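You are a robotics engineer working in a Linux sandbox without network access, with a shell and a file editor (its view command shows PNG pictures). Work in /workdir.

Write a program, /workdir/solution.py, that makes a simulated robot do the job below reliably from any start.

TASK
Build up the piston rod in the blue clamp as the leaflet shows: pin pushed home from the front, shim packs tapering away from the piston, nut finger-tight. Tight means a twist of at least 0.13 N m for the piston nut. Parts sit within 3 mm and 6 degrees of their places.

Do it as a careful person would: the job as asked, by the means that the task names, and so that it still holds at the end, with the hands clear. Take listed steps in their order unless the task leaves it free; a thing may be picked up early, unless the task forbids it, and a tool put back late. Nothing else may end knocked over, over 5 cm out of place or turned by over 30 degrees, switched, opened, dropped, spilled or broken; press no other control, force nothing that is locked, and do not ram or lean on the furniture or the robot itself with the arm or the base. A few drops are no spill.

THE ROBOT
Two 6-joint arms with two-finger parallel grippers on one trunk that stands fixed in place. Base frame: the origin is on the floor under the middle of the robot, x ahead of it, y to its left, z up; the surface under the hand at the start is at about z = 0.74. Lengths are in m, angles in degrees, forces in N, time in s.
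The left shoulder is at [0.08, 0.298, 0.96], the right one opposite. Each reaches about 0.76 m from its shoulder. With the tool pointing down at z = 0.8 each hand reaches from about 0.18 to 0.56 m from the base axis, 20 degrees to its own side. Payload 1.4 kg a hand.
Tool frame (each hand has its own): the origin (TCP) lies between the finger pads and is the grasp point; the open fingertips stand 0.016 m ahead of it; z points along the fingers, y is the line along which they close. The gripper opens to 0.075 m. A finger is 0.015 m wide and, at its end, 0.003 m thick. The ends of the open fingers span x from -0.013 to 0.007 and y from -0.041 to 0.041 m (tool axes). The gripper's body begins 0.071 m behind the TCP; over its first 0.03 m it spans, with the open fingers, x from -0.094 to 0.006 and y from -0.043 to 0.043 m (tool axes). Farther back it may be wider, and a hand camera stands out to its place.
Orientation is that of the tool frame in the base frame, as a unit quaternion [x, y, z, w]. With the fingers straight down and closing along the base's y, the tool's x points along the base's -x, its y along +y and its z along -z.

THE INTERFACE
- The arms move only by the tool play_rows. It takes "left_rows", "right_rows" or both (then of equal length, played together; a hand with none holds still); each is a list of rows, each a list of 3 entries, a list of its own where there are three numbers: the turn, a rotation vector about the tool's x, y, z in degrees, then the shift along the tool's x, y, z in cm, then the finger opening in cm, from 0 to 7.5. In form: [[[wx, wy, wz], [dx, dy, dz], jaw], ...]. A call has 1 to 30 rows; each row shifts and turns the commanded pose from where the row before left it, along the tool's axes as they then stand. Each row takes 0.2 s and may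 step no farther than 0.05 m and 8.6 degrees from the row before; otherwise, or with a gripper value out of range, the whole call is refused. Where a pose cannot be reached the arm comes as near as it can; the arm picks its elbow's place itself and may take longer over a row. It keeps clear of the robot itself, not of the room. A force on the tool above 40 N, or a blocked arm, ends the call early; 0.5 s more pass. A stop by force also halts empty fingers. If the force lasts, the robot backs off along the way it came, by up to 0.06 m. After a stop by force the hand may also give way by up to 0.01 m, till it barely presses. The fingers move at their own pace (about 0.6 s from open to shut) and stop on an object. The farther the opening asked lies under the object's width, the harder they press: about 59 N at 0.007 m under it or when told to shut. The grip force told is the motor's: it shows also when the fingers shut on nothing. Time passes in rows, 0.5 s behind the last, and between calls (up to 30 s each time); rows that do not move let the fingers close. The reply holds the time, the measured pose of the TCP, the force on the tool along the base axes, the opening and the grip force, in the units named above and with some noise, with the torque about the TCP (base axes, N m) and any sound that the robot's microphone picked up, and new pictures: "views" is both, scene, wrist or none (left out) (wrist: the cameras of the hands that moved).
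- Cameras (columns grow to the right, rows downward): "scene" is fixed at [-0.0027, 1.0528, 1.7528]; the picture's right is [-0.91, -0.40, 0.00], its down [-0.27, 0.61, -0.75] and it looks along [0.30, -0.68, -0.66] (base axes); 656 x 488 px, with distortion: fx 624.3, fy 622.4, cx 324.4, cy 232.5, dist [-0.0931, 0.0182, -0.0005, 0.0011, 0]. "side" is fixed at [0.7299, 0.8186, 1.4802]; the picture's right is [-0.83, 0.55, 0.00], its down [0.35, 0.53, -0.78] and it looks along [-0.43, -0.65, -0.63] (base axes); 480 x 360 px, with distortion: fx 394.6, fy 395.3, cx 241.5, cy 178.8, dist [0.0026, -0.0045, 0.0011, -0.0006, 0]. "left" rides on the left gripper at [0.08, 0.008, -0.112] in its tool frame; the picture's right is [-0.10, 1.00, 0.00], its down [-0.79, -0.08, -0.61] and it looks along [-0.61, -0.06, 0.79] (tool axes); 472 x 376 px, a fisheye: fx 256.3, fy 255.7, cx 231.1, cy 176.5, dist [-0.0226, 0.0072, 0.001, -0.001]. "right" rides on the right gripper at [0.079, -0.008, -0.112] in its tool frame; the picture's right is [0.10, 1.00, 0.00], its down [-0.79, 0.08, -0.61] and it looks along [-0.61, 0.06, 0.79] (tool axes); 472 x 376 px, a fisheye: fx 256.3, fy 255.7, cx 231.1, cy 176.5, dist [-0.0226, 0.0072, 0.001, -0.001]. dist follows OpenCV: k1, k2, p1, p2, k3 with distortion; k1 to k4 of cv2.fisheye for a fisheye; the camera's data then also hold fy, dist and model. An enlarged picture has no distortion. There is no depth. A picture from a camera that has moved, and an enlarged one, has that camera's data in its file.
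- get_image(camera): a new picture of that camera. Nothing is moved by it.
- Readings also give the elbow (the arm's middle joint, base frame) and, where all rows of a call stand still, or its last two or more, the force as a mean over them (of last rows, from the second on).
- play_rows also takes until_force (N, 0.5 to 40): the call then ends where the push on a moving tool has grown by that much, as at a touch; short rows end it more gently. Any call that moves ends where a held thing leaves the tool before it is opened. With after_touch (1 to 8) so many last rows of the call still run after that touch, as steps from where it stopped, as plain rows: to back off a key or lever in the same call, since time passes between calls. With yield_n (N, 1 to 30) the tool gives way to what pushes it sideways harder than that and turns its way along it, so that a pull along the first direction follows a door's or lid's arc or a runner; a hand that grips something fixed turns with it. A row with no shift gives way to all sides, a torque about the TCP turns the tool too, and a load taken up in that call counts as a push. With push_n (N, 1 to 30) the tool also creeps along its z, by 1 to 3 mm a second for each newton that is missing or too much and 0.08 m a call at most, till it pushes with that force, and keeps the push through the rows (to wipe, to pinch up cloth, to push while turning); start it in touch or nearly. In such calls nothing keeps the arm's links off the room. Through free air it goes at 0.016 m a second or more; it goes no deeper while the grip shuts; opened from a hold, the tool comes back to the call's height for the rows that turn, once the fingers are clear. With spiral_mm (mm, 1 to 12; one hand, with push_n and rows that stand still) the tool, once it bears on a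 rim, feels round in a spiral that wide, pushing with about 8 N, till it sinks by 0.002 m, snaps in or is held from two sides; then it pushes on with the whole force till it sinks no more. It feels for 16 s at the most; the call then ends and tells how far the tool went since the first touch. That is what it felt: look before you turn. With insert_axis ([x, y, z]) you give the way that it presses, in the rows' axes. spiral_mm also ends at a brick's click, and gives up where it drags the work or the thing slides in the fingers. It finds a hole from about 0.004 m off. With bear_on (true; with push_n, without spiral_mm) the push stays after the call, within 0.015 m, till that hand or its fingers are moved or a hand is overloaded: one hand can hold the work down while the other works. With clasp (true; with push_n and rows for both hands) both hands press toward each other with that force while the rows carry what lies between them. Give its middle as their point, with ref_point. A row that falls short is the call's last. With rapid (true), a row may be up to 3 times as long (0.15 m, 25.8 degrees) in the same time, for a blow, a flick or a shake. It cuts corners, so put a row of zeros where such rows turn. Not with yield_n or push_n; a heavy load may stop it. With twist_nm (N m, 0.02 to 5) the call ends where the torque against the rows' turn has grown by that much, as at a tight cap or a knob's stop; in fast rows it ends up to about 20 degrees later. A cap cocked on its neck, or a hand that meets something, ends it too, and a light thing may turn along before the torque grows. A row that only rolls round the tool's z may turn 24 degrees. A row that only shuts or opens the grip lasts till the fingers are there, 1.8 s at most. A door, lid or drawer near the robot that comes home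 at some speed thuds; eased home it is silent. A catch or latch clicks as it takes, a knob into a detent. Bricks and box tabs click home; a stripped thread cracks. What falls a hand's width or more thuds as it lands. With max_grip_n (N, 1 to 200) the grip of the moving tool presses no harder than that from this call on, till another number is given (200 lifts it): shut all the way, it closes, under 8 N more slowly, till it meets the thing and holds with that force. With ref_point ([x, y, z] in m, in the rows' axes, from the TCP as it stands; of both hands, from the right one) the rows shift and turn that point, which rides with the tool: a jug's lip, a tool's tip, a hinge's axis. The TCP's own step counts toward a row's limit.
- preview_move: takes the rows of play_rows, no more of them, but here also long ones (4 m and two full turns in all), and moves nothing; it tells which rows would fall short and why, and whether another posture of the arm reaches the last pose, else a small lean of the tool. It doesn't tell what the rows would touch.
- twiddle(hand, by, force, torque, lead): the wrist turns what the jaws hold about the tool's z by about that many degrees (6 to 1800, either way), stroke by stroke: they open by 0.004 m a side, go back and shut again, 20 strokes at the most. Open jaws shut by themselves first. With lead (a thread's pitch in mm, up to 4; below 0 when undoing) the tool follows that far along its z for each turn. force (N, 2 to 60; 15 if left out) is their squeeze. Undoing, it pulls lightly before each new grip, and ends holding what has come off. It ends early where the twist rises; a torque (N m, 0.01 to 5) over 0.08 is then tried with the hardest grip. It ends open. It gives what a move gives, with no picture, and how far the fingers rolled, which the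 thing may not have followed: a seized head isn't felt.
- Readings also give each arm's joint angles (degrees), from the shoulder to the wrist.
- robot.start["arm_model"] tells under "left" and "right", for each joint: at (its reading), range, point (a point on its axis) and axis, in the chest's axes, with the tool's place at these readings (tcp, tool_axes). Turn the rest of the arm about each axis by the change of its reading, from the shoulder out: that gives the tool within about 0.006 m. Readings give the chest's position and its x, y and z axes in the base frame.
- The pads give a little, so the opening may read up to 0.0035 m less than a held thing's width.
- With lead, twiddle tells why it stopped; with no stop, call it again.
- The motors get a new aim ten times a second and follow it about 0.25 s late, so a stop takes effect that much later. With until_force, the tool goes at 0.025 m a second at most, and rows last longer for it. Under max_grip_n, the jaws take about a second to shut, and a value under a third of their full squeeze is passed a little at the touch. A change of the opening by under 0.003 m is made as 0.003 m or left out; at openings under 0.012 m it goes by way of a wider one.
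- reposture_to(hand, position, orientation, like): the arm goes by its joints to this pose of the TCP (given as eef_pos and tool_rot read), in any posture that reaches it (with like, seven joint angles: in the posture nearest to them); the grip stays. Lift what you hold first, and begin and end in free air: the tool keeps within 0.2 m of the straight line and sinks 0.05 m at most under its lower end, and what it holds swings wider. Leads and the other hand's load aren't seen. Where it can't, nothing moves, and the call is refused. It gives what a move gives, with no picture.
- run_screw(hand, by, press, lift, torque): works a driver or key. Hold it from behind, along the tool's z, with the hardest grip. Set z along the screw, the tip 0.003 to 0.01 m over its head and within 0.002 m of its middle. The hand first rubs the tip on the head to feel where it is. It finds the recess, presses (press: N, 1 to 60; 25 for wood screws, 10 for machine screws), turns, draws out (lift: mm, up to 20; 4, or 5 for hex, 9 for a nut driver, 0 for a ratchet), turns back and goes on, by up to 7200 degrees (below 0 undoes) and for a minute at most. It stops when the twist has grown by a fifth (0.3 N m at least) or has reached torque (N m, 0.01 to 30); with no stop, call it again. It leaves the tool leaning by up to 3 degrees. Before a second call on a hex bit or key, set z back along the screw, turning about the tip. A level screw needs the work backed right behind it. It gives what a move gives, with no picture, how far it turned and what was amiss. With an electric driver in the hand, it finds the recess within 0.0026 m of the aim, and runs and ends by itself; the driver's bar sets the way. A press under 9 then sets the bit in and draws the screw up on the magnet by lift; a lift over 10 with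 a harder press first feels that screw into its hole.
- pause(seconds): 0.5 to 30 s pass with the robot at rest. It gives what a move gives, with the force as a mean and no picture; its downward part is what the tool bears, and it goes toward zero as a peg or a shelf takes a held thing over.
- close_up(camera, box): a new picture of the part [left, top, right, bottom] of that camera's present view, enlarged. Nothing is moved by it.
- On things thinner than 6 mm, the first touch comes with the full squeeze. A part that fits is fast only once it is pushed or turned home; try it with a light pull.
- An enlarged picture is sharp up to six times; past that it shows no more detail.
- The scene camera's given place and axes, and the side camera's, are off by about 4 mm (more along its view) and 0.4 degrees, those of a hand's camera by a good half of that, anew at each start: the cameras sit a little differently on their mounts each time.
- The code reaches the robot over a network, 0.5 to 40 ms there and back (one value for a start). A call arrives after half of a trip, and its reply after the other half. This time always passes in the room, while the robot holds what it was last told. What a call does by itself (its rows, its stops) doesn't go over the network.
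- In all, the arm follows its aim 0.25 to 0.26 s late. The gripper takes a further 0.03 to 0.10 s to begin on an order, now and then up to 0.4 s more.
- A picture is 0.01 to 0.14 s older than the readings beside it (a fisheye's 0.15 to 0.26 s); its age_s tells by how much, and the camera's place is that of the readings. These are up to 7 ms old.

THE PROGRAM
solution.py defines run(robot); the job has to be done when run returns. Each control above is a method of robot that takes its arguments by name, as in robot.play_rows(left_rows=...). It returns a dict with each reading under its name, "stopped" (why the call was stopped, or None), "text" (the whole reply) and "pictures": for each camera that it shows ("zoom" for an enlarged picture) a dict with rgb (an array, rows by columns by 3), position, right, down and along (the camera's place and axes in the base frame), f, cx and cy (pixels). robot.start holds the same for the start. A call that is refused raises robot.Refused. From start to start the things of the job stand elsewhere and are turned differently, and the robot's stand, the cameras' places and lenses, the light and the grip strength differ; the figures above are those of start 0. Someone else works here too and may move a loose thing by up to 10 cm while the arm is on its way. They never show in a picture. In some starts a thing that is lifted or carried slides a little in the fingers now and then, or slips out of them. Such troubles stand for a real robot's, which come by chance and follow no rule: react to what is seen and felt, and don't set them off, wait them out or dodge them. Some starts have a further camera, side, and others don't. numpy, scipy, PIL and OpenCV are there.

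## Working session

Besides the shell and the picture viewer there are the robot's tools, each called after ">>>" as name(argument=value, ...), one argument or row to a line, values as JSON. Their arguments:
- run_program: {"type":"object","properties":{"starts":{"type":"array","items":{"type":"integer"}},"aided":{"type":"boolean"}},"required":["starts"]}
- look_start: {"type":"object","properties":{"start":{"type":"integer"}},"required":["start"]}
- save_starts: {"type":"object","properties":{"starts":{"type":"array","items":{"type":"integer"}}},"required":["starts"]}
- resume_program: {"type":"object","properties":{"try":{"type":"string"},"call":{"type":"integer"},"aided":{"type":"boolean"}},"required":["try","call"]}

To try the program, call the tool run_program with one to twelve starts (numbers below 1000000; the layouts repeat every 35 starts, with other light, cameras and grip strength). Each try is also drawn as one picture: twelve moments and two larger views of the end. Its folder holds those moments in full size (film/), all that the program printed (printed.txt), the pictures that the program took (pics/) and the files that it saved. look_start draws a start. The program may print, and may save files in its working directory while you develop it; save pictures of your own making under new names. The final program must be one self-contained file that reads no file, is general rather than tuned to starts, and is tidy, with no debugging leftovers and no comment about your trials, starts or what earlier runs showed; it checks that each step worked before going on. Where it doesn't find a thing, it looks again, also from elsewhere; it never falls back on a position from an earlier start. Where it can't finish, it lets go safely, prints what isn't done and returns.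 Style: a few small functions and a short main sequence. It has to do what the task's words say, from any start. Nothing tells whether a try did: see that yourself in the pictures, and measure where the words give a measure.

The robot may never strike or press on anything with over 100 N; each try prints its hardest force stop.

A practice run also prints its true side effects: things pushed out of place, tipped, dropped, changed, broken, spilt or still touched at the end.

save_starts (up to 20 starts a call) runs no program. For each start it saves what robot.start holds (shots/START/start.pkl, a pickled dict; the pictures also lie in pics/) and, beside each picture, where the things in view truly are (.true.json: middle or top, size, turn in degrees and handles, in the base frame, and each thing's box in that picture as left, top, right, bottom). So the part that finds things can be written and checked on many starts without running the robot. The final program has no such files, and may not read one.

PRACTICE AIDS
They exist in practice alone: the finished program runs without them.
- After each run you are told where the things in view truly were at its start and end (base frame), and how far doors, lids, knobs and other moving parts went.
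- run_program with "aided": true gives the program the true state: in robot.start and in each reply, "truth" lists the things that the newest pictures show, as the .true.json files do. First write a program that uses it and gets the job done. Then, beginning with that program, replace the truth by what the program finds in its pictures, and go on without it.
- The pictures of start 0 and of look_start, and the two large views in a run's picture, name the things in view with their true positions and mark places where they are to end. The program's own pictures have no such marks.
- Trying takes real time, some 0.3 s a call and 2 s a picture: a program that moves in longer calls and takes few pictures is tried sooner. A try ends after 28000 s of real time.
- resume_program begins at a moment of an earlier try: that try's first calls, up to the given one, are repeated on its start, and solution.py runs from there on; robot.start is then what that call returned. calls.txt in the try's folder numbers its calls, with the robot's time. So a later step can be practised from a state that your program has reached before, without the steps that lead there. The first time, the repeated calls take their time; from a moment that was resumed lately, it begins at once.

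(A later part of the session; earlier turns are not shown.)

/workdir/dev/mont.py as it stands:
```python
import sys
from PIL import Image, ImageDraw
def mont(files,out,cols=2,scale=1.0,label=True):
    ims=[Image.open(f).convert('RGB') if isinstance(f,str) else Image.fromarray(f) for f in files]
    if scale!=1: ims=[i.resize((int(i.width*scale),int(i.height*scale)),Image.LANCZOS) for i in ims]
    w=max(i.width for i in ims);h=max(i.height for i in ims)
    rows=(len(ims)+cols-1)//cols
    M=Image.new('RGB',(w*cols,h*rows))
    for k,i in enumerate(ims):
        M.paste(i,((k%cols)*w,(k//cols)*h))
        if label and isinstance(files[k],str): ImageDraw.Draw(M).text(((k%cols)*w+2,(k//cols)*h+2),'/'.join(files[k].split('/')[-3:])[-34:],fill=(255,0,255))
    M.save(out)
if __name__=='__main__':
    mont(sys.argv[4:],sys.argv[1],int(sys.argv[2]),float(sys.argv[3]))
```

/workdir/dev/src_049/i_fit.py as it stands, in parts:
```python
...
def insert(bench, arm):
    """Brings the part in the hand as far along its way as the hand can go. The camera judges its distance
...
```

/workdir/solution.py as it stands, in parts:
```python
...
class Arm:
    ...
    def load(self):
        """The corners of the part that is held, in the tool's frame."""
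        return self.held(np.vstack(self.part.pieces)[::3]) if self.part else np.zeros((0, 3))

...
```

```bash
cd /workdir && cat runs/049_start101/pics/4_zoom.json 2>/dev/null || ls runs/049_start101/pics | head; sed -n 1193,1395p solution.py; sed -n 700,720p solution.py; sed -n 550,566p solution.py
```

```text
000_left.json
000_left.png
000_right.json
000_right.png
000_scene.json
000_scene.png
000_side.json
000_side.png
004_zoom.json
004_zoom.png
class Bench:
    """What is known of the table: the clamp, the loose parts and what is built up."""

    def __init__(self, robot):
        self.arms = [Arm(robot, "left", 1), Arm(robot, "right", -1)]
        self.rod, self.pin, self.nut = Rod(), Pin(), Nut()
        self.loose = [self.rod, self.pin, *stacked(rings()), self.nut]
        self.clamp, self.leaflet, self.stack = rough_clamp(robot.start["pictures"]), None, []
        self.stands, self.marks, self.first_views, self.blanks, self.snags = {}, {}, {}, [], []

    @property
    def plate(self):
        return Solid(self.clamp, TABLE + 0.0105, half=(0.05, 0.07))

    def surroundings(self, but=None):
        """The solids beside the work."""
        bolts = [Solid(self.clamp @ Pose(level(bolt, 0)), TABLE + 0.016, 0.0075) for bolt in oblong(0.039, 0.059)]
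        parts = [part.solid() for part in self.loose if part.pose and part is not but]
        leaflet = leaflet_solids(self.leaflet or self.clamp + EX * 0.1)
        return [self.plate] + leaflet + bolts + self.snags + sum(self.stands.values(), parts)

    def solids(self, but=None):
        return self.surroundings(but) + self.stack + [Solid(self.clamp, TABLE + BLOCK[2], half=BLOCK[:2])]

    def nearest_first(self, point):
        return sorted(self.arms, key=lambda arm: norm(point - arm.root))

    def travel(self, arm, goal):
        for other in self.arms:
            if other is not arm:
                other.park(self.solids())
        arm.travel(goal, self.solids(arm.part))

    def park(self):
        for arm in self.arms:
            arm.park(self.solids())

    def tiles(self, shift):
        """Pictures from above of all the table."""
        for arm, rows in zip(self.arms, ((0.52, 0.3, 0.08), (-0.1, -0.32))):
            arm.jaw = OPEN
            zigzag = [[x, y, TABLE] for k, y in enumerate(rows) for x in (0.31, 0.5, 0.68)[::(-1) ** k]]
            for target in np.array(zigzag) + shift:
                for q in itertools.islice(viewpoints(arm, target), 4):
                    try:
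                        arm.travel(arm.pose_at(q), [UNKNOWN] + self.stack[:1])
                    except Trouble:
                        continue
                    view = arm.look(target, TILE, True)
                    view.hide(self.clamp(turned((46, 60), (40, 237), sides=8)) if self.stack else [])
                    view.target = target
                    self.first_views.setdefault(tuple(target), view)
                    yield view
                    break
            arm.park([UNKNOWN] + self.stack[:1])

    def close_looks(self, point, half):
        """Enlarged pictures of a point from near by, each from another direction."""
        sights, solids, asides = [], self.solids(), (0, 25, -25, 50, -50, 75, -75)
        for distance, lean, aside, arm in itertools.product((0.24, 0.32, 0.42), (35, 20, 5, -10), asides, self.arms):
            R = attitude(bearing(point - arm.root) + aside, lean)
            gaze = R @ GAZE
            tool = Pose(point - distance * gaze - R @ arm.mount.p, R)
            ray = point - np.outer(np.arange(0.06, distance, 0.01), gaze)
            if (all(gaze @ other < 0.88 for other in sights)
                    and all(solid.distance(ray).min() > 0.015 for solid in solids + TRUNK)
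                    and merit(arm, [tool], solids, OPEN, 0.015) > 0):
                sights.append(gaze)
                arm.jaw = OPEN
                self.travel(arm, tool)
                yield arm.look(point, half, True)

    def suspects(self, part, views):
        """Where a part may have fallen, and from where that was seen. Spots known to be blank come late."""
        spots = best_first((weight * 0.5 ** sum(norm((spot - blank)[:2]) < 0.018 for blank in self.blanks), spot, eye)
                           for view in views
                           for weight, spot, eye in odd_spots(view, self.first_views[tuple(view.target)], part))
        if part.pose and part is not self.rod:
            spots.insert(1, (0, part.pose(part.bulk), part.pose.p + UP))
        return [(spot, eye) for _, spot, eye in spots]

    def seek(self, part, views):
        """The pose of a part that may have fallen anywhere, or None."""
        others = [other.pose(other.bulk) for other in self.loose if other.pose and other is not part]
        best, tried, part.on_stand = (DOUBTFUL, None), [], False
        for spot, eye in self.suspects(part, views):
            if best[0] < SURE and len(tried) < 6 and all(norm((spot - other)[:2]) > 0.016 for other in tried + others):
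                tried.append(spot)
                looks = list(itertools.islice(self.close_looks(spot, 0.04 + part.span), 2))
                for reach in (0.016, 0.034):
                    score, pose = recognise(looks, part, spot, eye, reach) if best[0] < SURE else (0, None)
                    if score > best[0] and all(norm((pose(part.bulk) - other)[:2]) > 0.006 for other in others):
                        best = score, pose
        self.blanks += tried
        return best[1]

    def track_down(self, part, views):
        """Notes where a stray part has got to."""
        part.pose = self.seek(part, views)
        if part.pose:
            part.astray = True
            part.on_stand = any(norm(part.pose.p - stand.pose.p) < 0.009 for stand in self.stands.get(part, ()))
        self.park()

    def identify(self, views):
        """Notes where the undisturbed parts lie. Those missed at first are sought again where no other one is."""
        def possible(part, spot):
            taken = [pose.p for other, pose in found.items() if other is not part]
            taken += [peg for other, peg in pegs.items() if other not in self.loose]
            if part.rest == PEG and len(pegs) > 3 and norm(spot - np.median(list(pegs.values()), 0)) > 0.14:
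                return False
            off_clamp = self.plate.distance(level(spot, TABLE)[None]) > 0.005
            return off_clamp and all(norm((spot - p)[:2]) > 0.02 for p in taken)

        found, pegs = {}, self.pegs()
        for _ in range(2):
            sought = [part for part in self.loose if part is not self.rod and not part.astray and part not in found]
            found |= find_parts(views, sought, possible)
            pegs |= {part: pose.p for part, pose in found.items() if part.rest == PEG}
            found = {part: pose for part, pose in found.items() if possible(part, pose.p)}
        for part in self.loose:
            if part in found or (part in sought and part is self.loose[0]):
                part.pose = found.get(part)
        self.note_stands()

    def survey(self):
        """Finds the loose parts, looking again from elsewhere while some are missing."""
        self.park()
        views, first = [], self.loose[0]
        for again, shift in enumerate(([0, 0, 0], [-0.07, 0.09, 0])):
            views += self.tiles(shift)
            self.leaflet = self.leaflet or find_leaflet(views, self.clamp)
            for view in views:
                view.hide(self.leaflet(LEAFLET))
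            self.identify(views)
            if first.astray or (again and not first.pose and first is not self.rod):
                self.track_down(first, views)
            if first is self.rod and not (first.astray and first.pose) and self.pin.pose:
                first.pose, first.on_stand, first.astray = self.pin.pose @ self.pin.socket, True, False
            if all(part.pose for part in (self.loose if first is self.rod else [first])):
                break

    def pegs(self):
        return {part: stand[0].pose.p for part, stand in self.stands.items() if stand and stand[0].top > PEG}

    def note_stands(self):
        self.stands.update({part: part.stand() for part in self.loose if part.pose and part.on_stand})
        pegs = [peg[:2] for peg in self.pegs().values()]
        if len(pegs) > 2:
            middle, size, angle = cv2.minAreaRect(np.float32(pegs))
            board = Pose(level(middle, 0), turn(UP * angle))
            self.stands["board"] = [Solid(board, TABLE + 0.01, half=np.array(size) / 2 + 0.037)]

    def free_spot(self, arms, part):
        """A roomy place on the table, handy for some arms, at which to set a part down."""
        x, y, _ = self.clamp.p
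        spots = lattice([max(x - 0.15, 0.3), y - 0.42, TABLE], [x + 0.06, y + 0.44, TABLE], 0.02)
        room = np.min([solid.distance(spots) for solid in self.solids(part)], 0)
        effort = np.max([abs(norm((spots - arm.root)[:, :2], axis=1) - 0.36) for arm in arms], 0)
        carry = norm(spots - part.pose.p, axis=1)
        return spots[np.argmax(np.minimum(room, 0.08 + part.height / 2) - 0.3 * effort - 0.06 * carry)]

    def neighbours(self, part):
        """The other parts that lie on the table close beside one."""
        return [other for other in self.loose if other is not part and other.pose and not other.on_stand
                and other.solid().distance(part.corners()).min() < 0.025]

    def mark(self, arm, part, count=1):
        """What a part's home is reckoned from, by this arm's last sightings of it."""
        seen = self.marks.get((arm, part.on_rod))
        if seen:
            return Pose(np.median(seen[-count:], 0), self.clamp.R)
        return self.clamp @ self.rod.home @ Pose(UP * TIP) if part.on_rod else self.clamp

    def landmark(self, arm, part):
        """The same, as the arm's camera sees it now. The farther off it seems, the better it has to be seen."""
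        seen, guess = self.marks.setdefault((arm, part.on_rod), []), self.mark(arm, part, 7)
        doubt = 0.002 if part.on_rod and len(seen) > 2 else 0.004
        point, half, shape = ((UP * -0.026, 0.032, tip_shape(TIP - max(part.depth, 0.012))) if part.on_rod
                              else ([-0.011, 0, 0.045], 0.06, clamp_shape))
        view = arm.look(guess(point), half, True)
        pose, share = locate(view, shape, guess, [0.7, 0.7, 1, doubt, doubt, 0.002])
        if share < 0.45 + 0.12 * norm(pose.p - guess.p) / doubt:
            return guess
        seen.append(pose.p)
        return pose

    def note_fitted(self, part):
        home, top = self.clamp @ self.rod.home, TABLE + self.rod.home.p[2] + TIP
        if part is self.pin:
            self.stack.append(Solid(home @ Pose(EX * -0.037), TABLE + 0.057, half=(0.015, 0.011)))
        else:
            self.stack.append(Solid(home, top + (part.height - part.depth) * part.on_rod, part.radius))
        self.loose.remove(part)
        self.snags.clear()


# ------------------------------------------------------------------ taking

SIGHT = np.linspace([0.08, 0, -0.112], GRASP, 16)[1:-3]
LEANS = (-35, -25, -15, 0, 15, 30, 45, 49, 52, 57)
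SKID = 0.003  # how far leaning fingertips slide on as they are pressed on the table

        home = Pose([0.22, 0.42 * self.side, 1.03], attitude(30 * self.side, 20))
        if norm(self.tool.p - home.p) > 0.04:
            self.travel(home, solids)

    def look(self, point, half, behind=False):
        """An enlarged picture of what lies within half (m) of a point, which may be behind the hand and its load."""
        self.note(self.robot.pause(seconds=0.5))
        camera, size = self.tool @ self.skew @ self.mount, np.array(self.lens["rgb"].shape[1::-1])
        reach = np.clip(self.lens["f"] * half / norm(point - camera.p), 30, 180)
        middle = np.clip(View(self.lens, camera).project(point), reach, size - reach)
        box = [int(v) for v in np.r_[middle - reach, middle + reach]]
        view = View(self.robot.close_up(camera=self.name, box=box)["pictures"]["zoom"], camera)
        finger = FINGER[FINGER[:, 2] > -0.05] + EY * self.width / 2
        for corners in (finger, finger * [1, -1, 1], self.load) if behind else ():
            view.hide(self.tool(corners))
        return view


# ------------------------------------------------------------- calibration

def find_fingertips(arm):
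        lowest, as_read = (points[:, 2] - girth).min(), chain(self.nominal, q - self.offsets)[0](hand)
        gaps = [solid.distance(points) - girth for solid in solids if solid.top > lowest - 0.04]
        gaps += [solid.distance(as_read) for solid in TRUNK] + [points[:len(BODY), 2] - TABLE - 0.003]
        return np.concatenate(gaps).min()

    def play(self, poses, **options):
        """Commands these poses, one a row. Tells why it was stopped, if it was."""
        for first in range(0, len(poses), 30):
            batch = poses[first:first + 30]
            steps = [a.inv @ b for a, b in zip([self.aim] + batch, batch)]
            rows = [[turn_of(s.R).round(5).tolist(), (s.p * 100).round(5).tolist(), self.jaw * 100] for s in steps]
            reply = self.note(self.robot.play_rows(**{self.name + "_rows": rows}, **options))
            self.aim = self.read if reply["stopped"] or "out of reach" in reply["text"] else batch[-1]
            if reply["stopped"]:
                return reply["stopped"]

    def follow(self, path):
```

View /workdir/runs/049_start101/film.png

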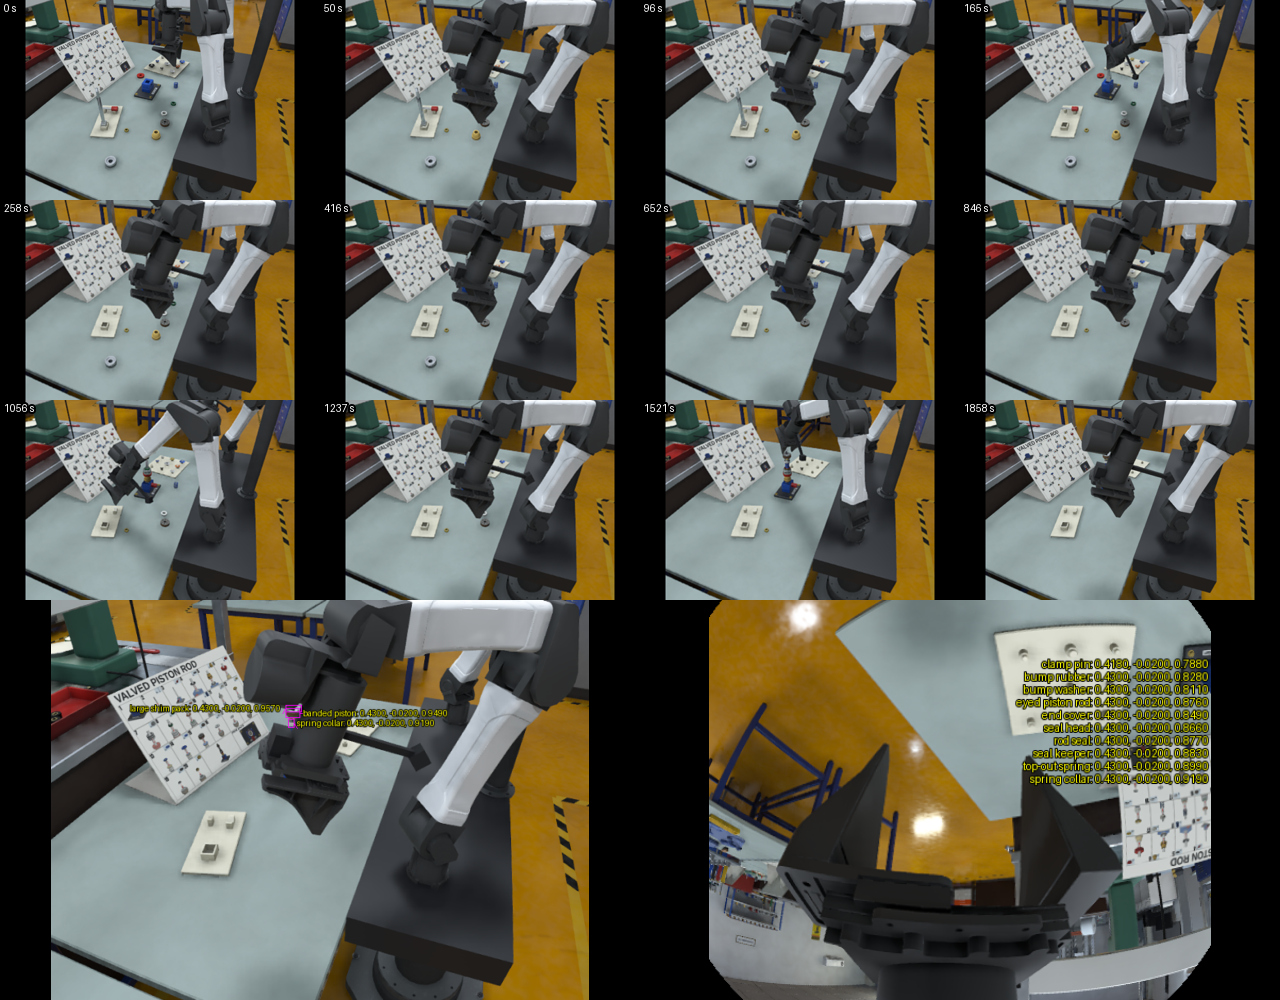

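```bash
cd /workdir && cat runs/049_start101/pics/004_zoom.json; echo; grep -n 'TILE' solution.py | head -3; python3 - <<'E'
import glob,os,json
import numpy as np
S=[91,92,93,94,95,96,97,98,100,101,102,103]
for s in S:
    z=sorted(glob.glob(f'runs/049_start{s}/pics/*_zoom.json'),key=lambda f:int(os.path.basename(f).split('_')[0]))
    J=[json.load(open(f)) for f in z]
    n=[int(os.path.basename(f).split('_')[0]) for f in z]
    k='f' if 'f' in J[0] else 'fx'
    wide=[j[k]<800 for j in J]
    runs=[];i=0
    while i<len(J):
        if wide[i]:
            a=i
            while i<len(J) and wide[i]: i+=1
            if i-a>=5: runs.append((n[a],n[i-1],i-a))
        else: i+=1
    print(s,len(J),runs)
    if s==93: print([int(j[k]) for j in J[:50]])
E
```

```text
{"position": [0.2739, 0.0631, 1.1307], "right": [0.0322, 0.9693, -0.2438], "down": [0.7197, 0.1468, 0.6786], "along": [0.6936, -0.1974, -0.6928], "f": 567.3, "cx": 233.2, "cy": 308.3, "age_s": 0.234}
1053:TILE, CELL = 0.16, 0.0012
1065:    points = sheet(level(view.target - TILE, z), level(view.target + TILE, z), CELL)
1241:                    view = arm.look(target, TILE, True)
91 197 [(64, 118, 16), (426, 480, 17)]
92 213 [(54, 119, 19), (557, 610, 17), (1046, 1089, 15)]
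93 176 [(61, 118, 17)]
[567, 637, 851, 857, 884, 715, 726, 849, 854, 566, 627, 834, 807, 803, 628, 836, 670, 681, 520, 521, 724, 582, 522, 447, 519, 522, 726, 520, 521, 583, 585, 521, 447, 850, 1105, 975, 972, 983, 517, 979, 490, 417, 859, 1038, 1462, 1673, 858, 1698, 807, 816]
94 176 [(69, 118, 15)]
95 192 [(69, 118, 15), (314, 368, 17)]
96 176 [(63, 117, 16)]
97 214 [(65, 119, 16), (618, 670, 17), (763, 816, 17)]
98 176 [(64, 118, 16)]
100 186 [(64, 118, 16)]
101 309 [(53, 118, 19), (300, 355, 17), (428, 484, 18), (616, 660, 15), (769, 813, 15), (862, 905, 15), (1394, 1437, 15)]
102 194 [(60, 117, 17), (821, 873, 17)]
103 196 [(69, 118, 15), (546, 600, 17)]
```

```bash
cd /workdir && python3 - <<'E'
import glob,os,sys,json
sys.path.insert(0,'dev')
from mont import mont
EV=[(91,426),(92,557),(92,1046),(95,314),(97,618),(97,763),(102,821),(103,546),(101,300),(101,428),(101,616),(101,769),(101,862),(101,1394)]
num=lambda f:int(os.path.basename(f).split('_')[0])
def rows(ev,out):
    fs=[]
    for s,c in ev:
        z=sorted(glob.glob(f'runs/049_start{s}/pics/*_zoom.png'),key=num)
        b=[f for f in z if num(f)<c][-6:]
        fs+=b
    mont(fs,out,6,0.6)
rows(EV[:4],'tmp/a.jpg');rows(EV[4:8],'tmp/b.jpg');rows(EV[8:],'tmp/c.jpg')
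E
```

```text
(no output)
```

View /workdir/tmp/a.jpg

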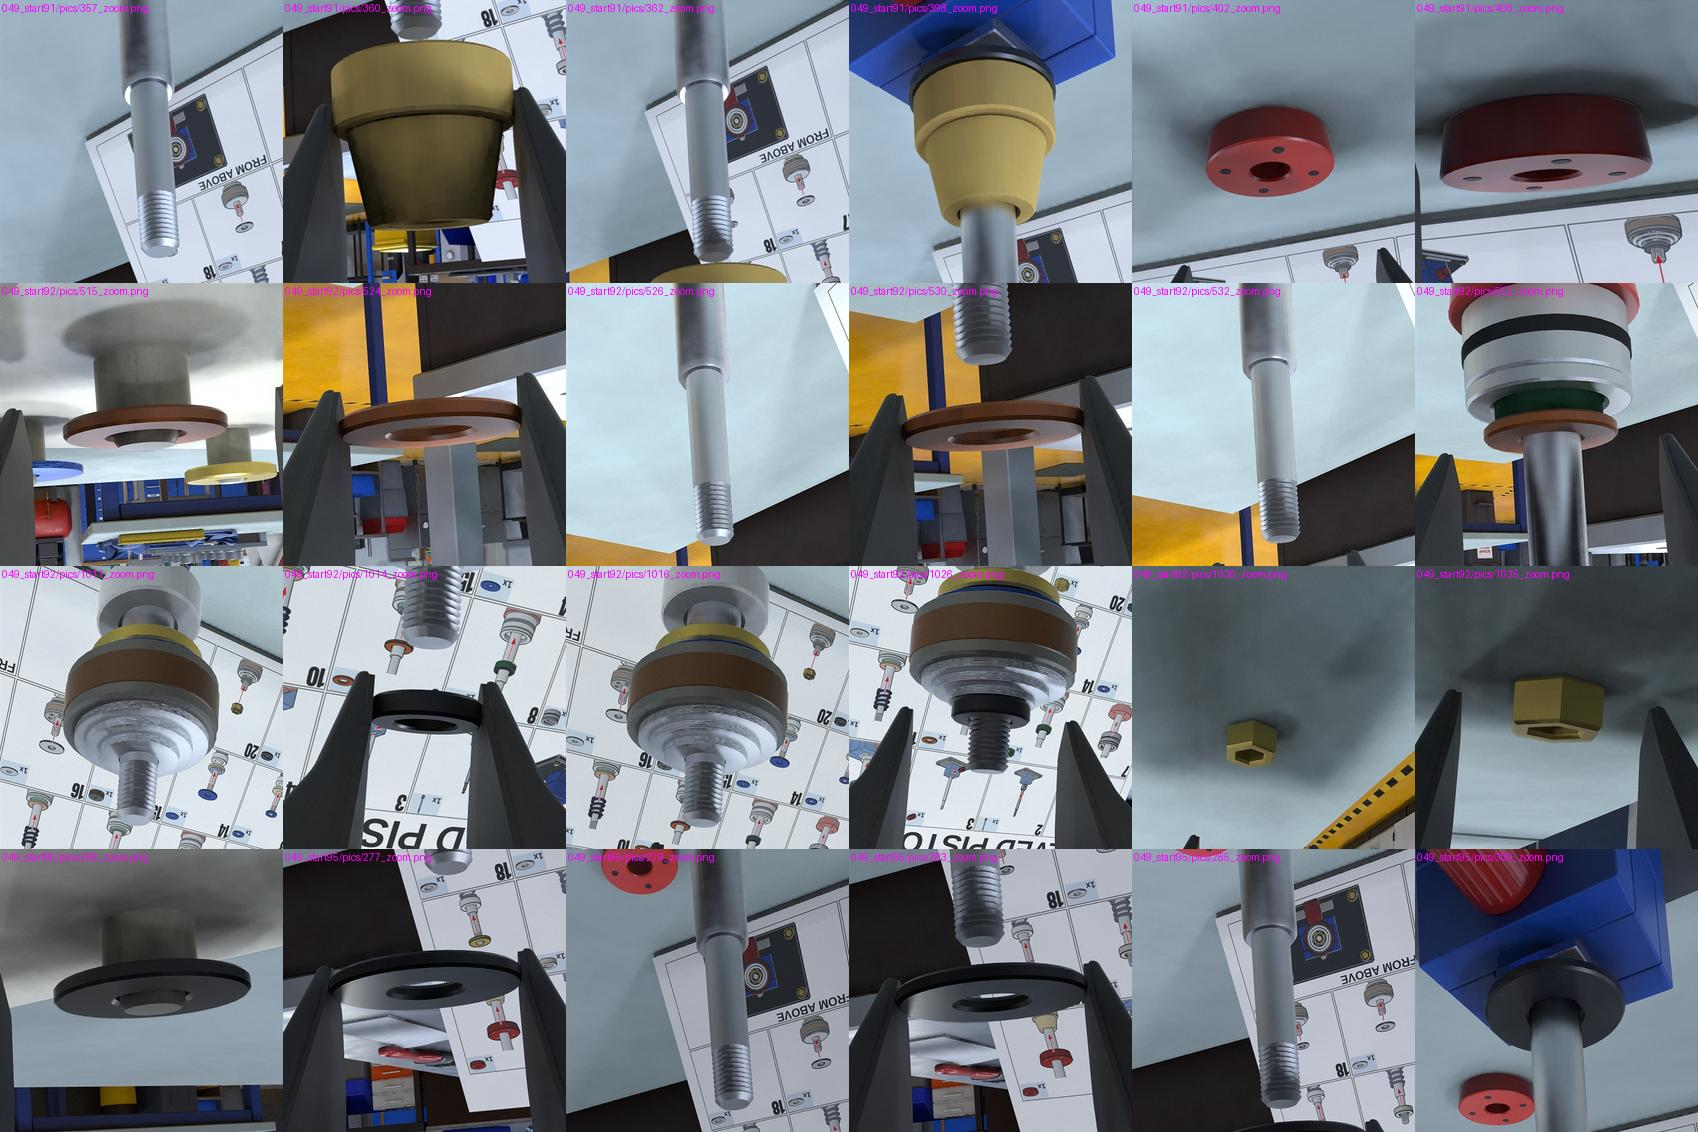

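View /workdir/tmp/b.jpg

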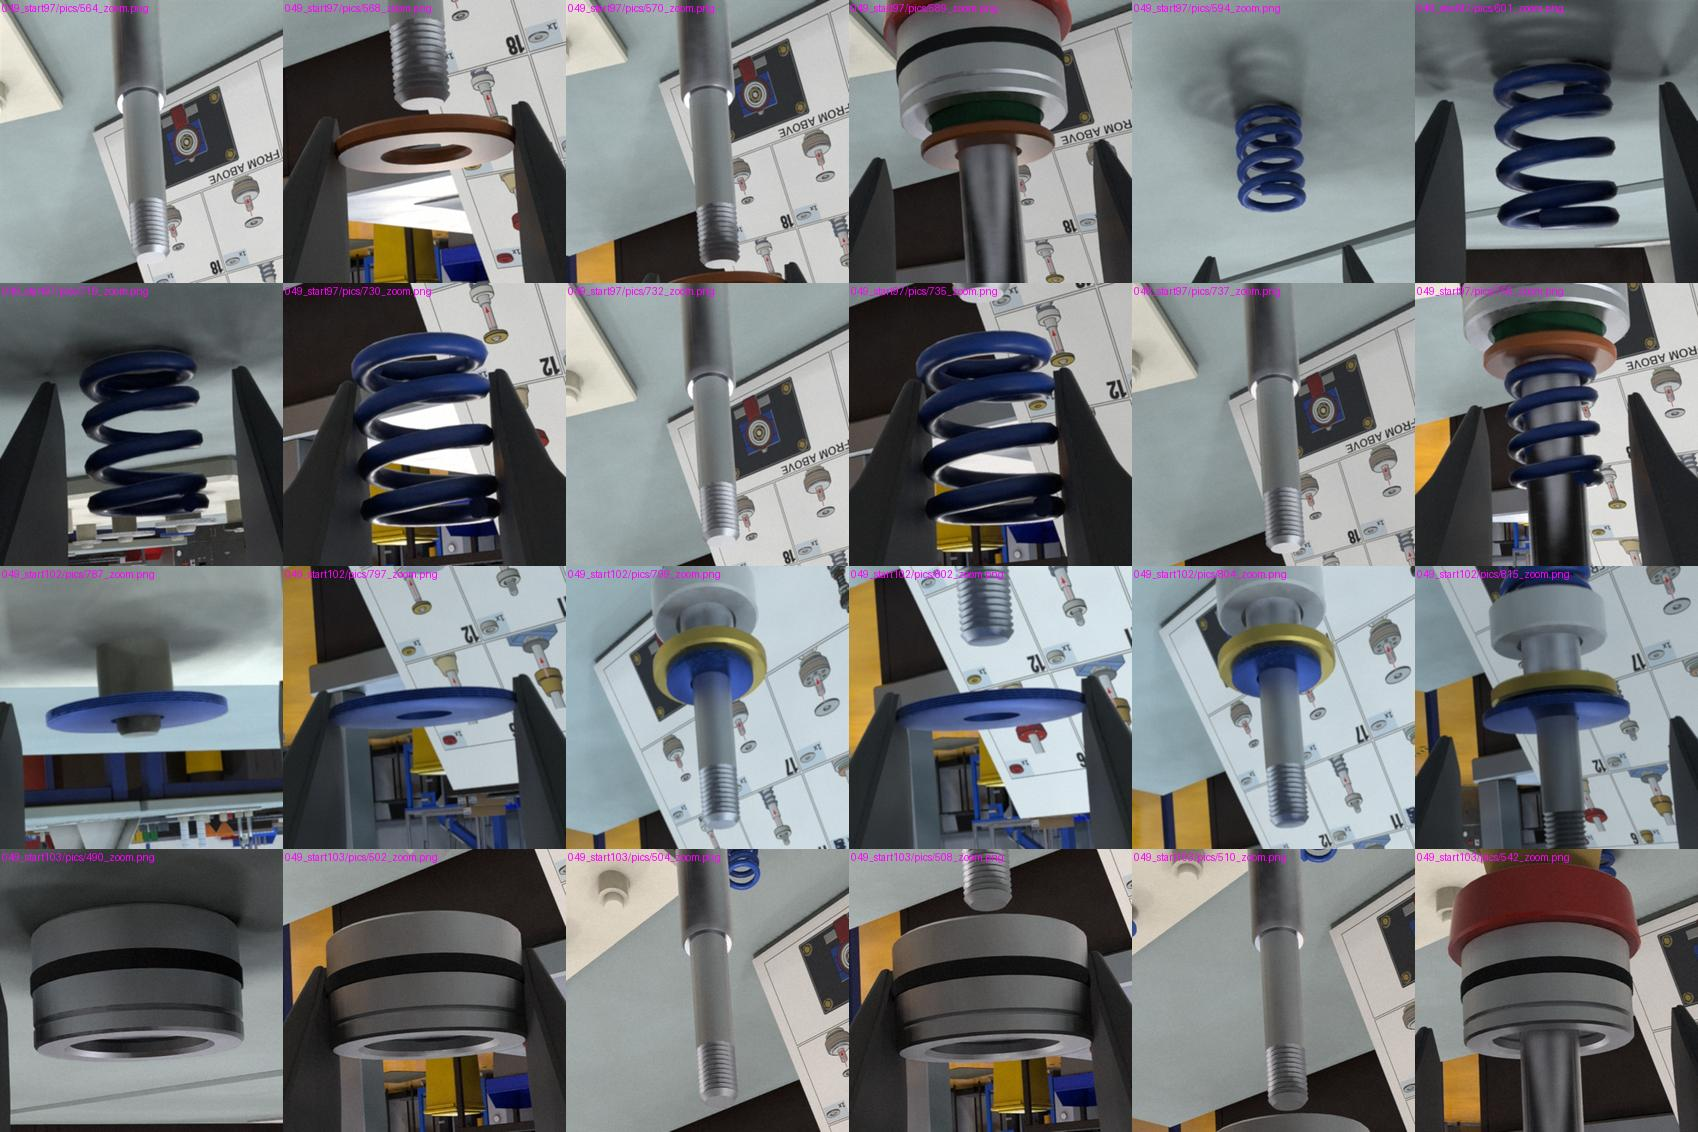

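View /workdir/tmp/c.jpg

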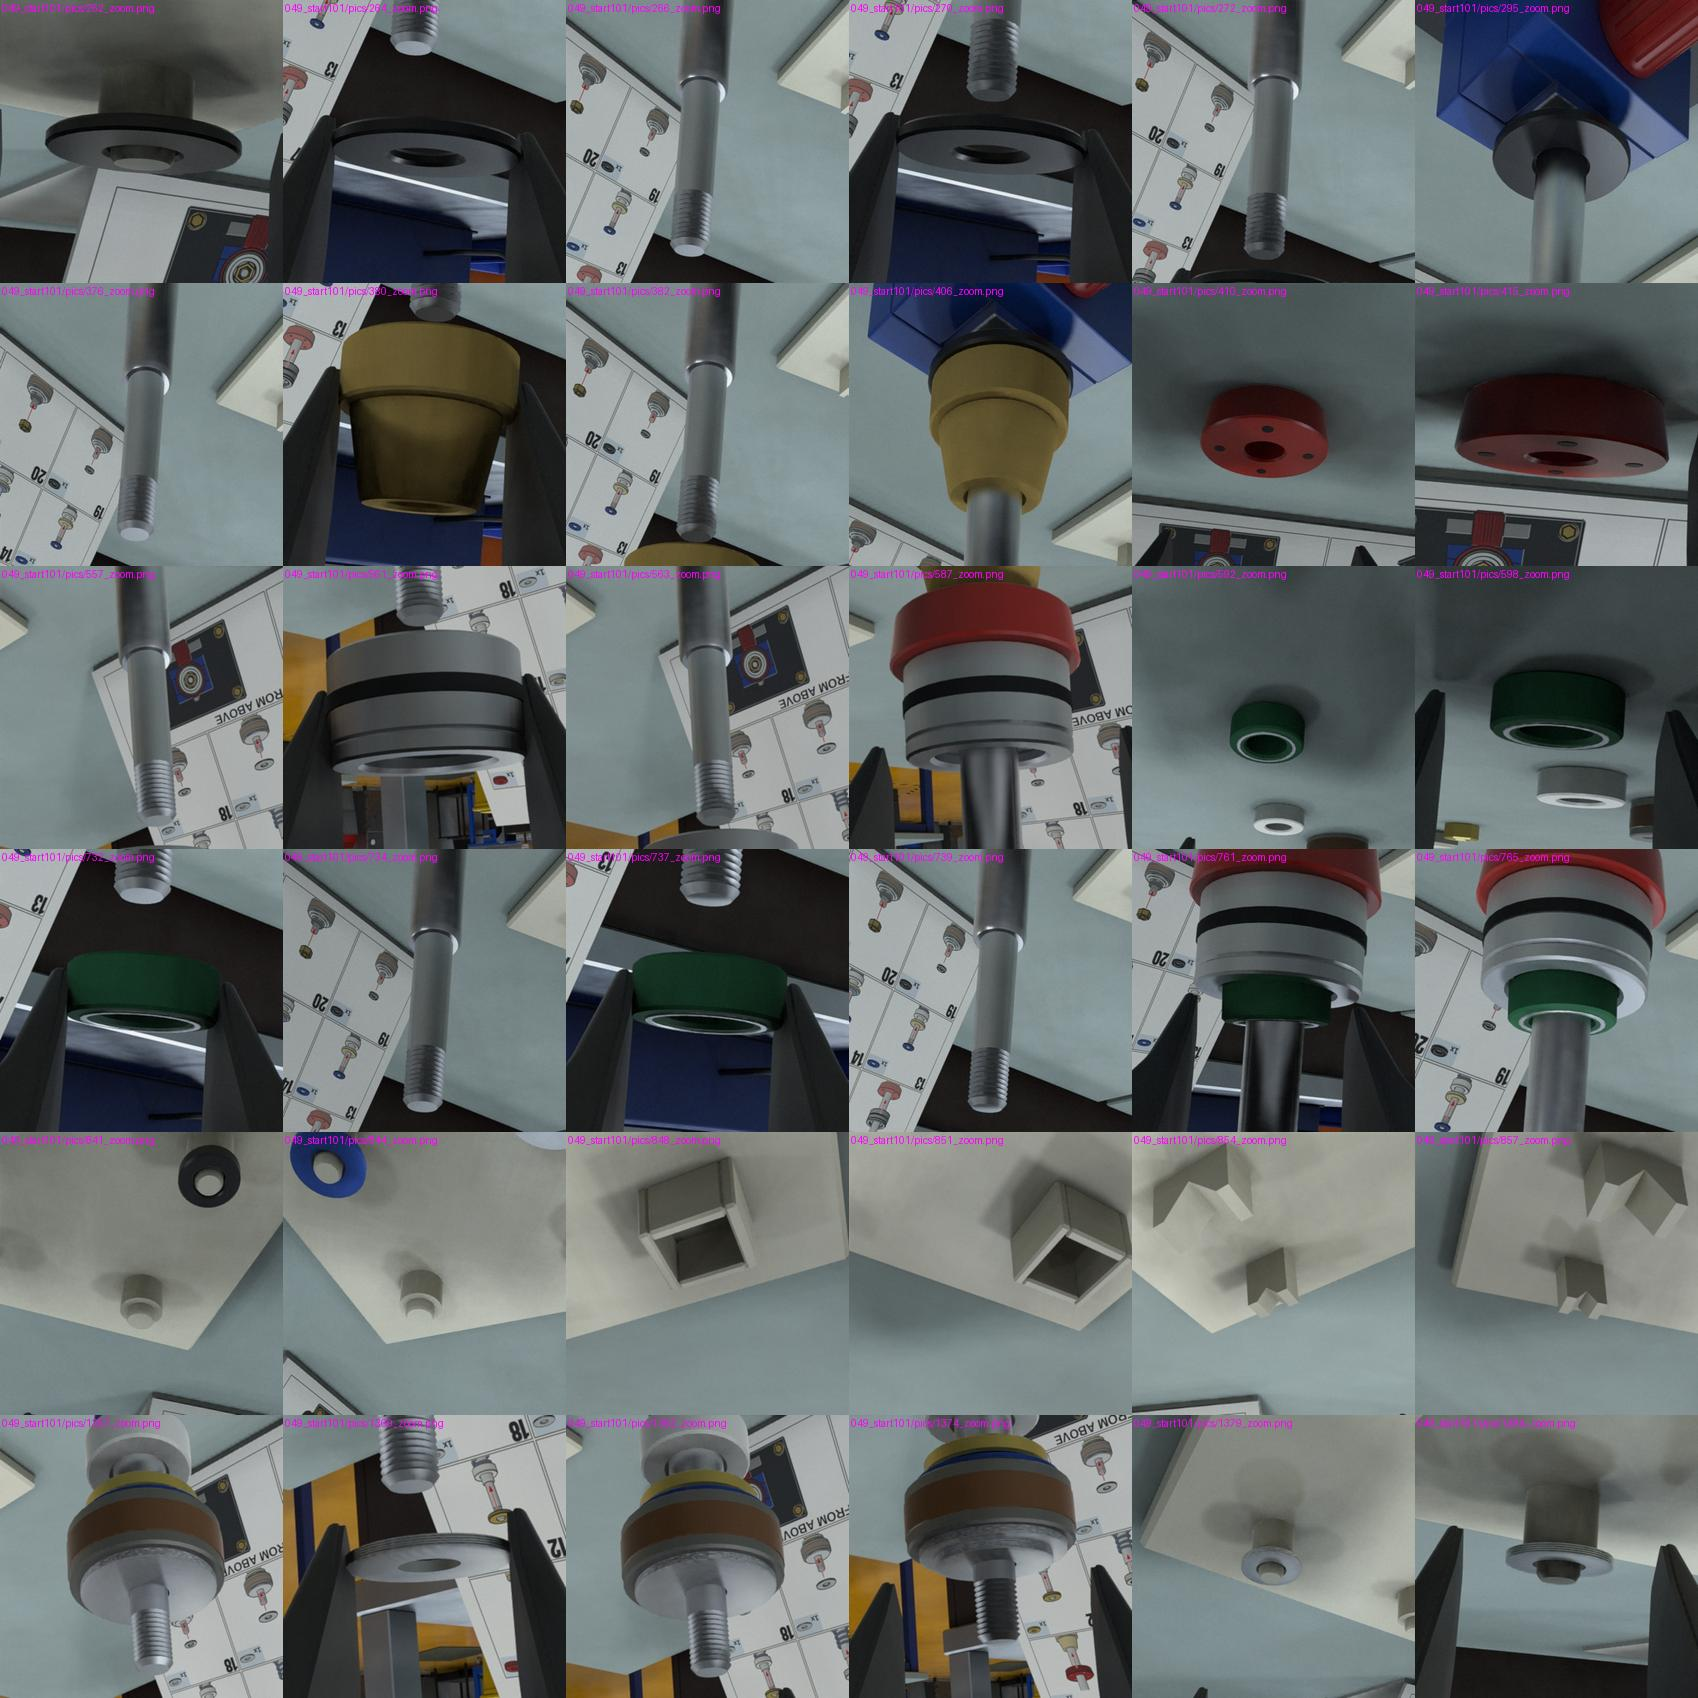

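```bash
cd /workdir && python3 - <<'E'
import glob,os,sys,json
sys.path.insert(0,'dev')
from mont import mont
num=lambda f:int(os.path.basename(f).split('_')[0])
def Z(s): return sorted(glob.glob(f'runs/049_start{s}/pics/*_zoom.png'),key=num)
fs=[]
for s,c in [(92,557),(95,314),(97,763),(102,821),(103,546),(101,300)]:
    z=Z(s); i=[num(f) for f in z].index(c); fs.append(z[i])
for s,c in [(92,610),(95,368),(97,816),(102,873),(103,600),(101,355)]:
    z=Z(s); i=[num(f) for f in z].index(c); fs.append(z[i+1])
mont(fs,'tmp/a.jpg',6,0.6)
fs=[]
for s,c in [(91,480),(92,1089),(97,670),(101,484),(101,660),(101,1437)]:
    z=Z(s); i=[num(f) for f in z].index(c); fs+=z[i:i+6]
mont(fs,'tmp/b.jpg',6,0.55)
z=Z(101); fs=[f for f in z if 905<num(f)<1030]
print([num(f) for f in fs])
mont(fs[-18:],'tmp/c.jpg',6,0.6)
E
```

```text
[910, 914, 917, 920, 924, 927, 930, 934, 937, 940, 944, 949, 954, 959, 968, 970, 974, 976, 997, 1003, 1007, 1011, 1024, 1026, 1029]
```

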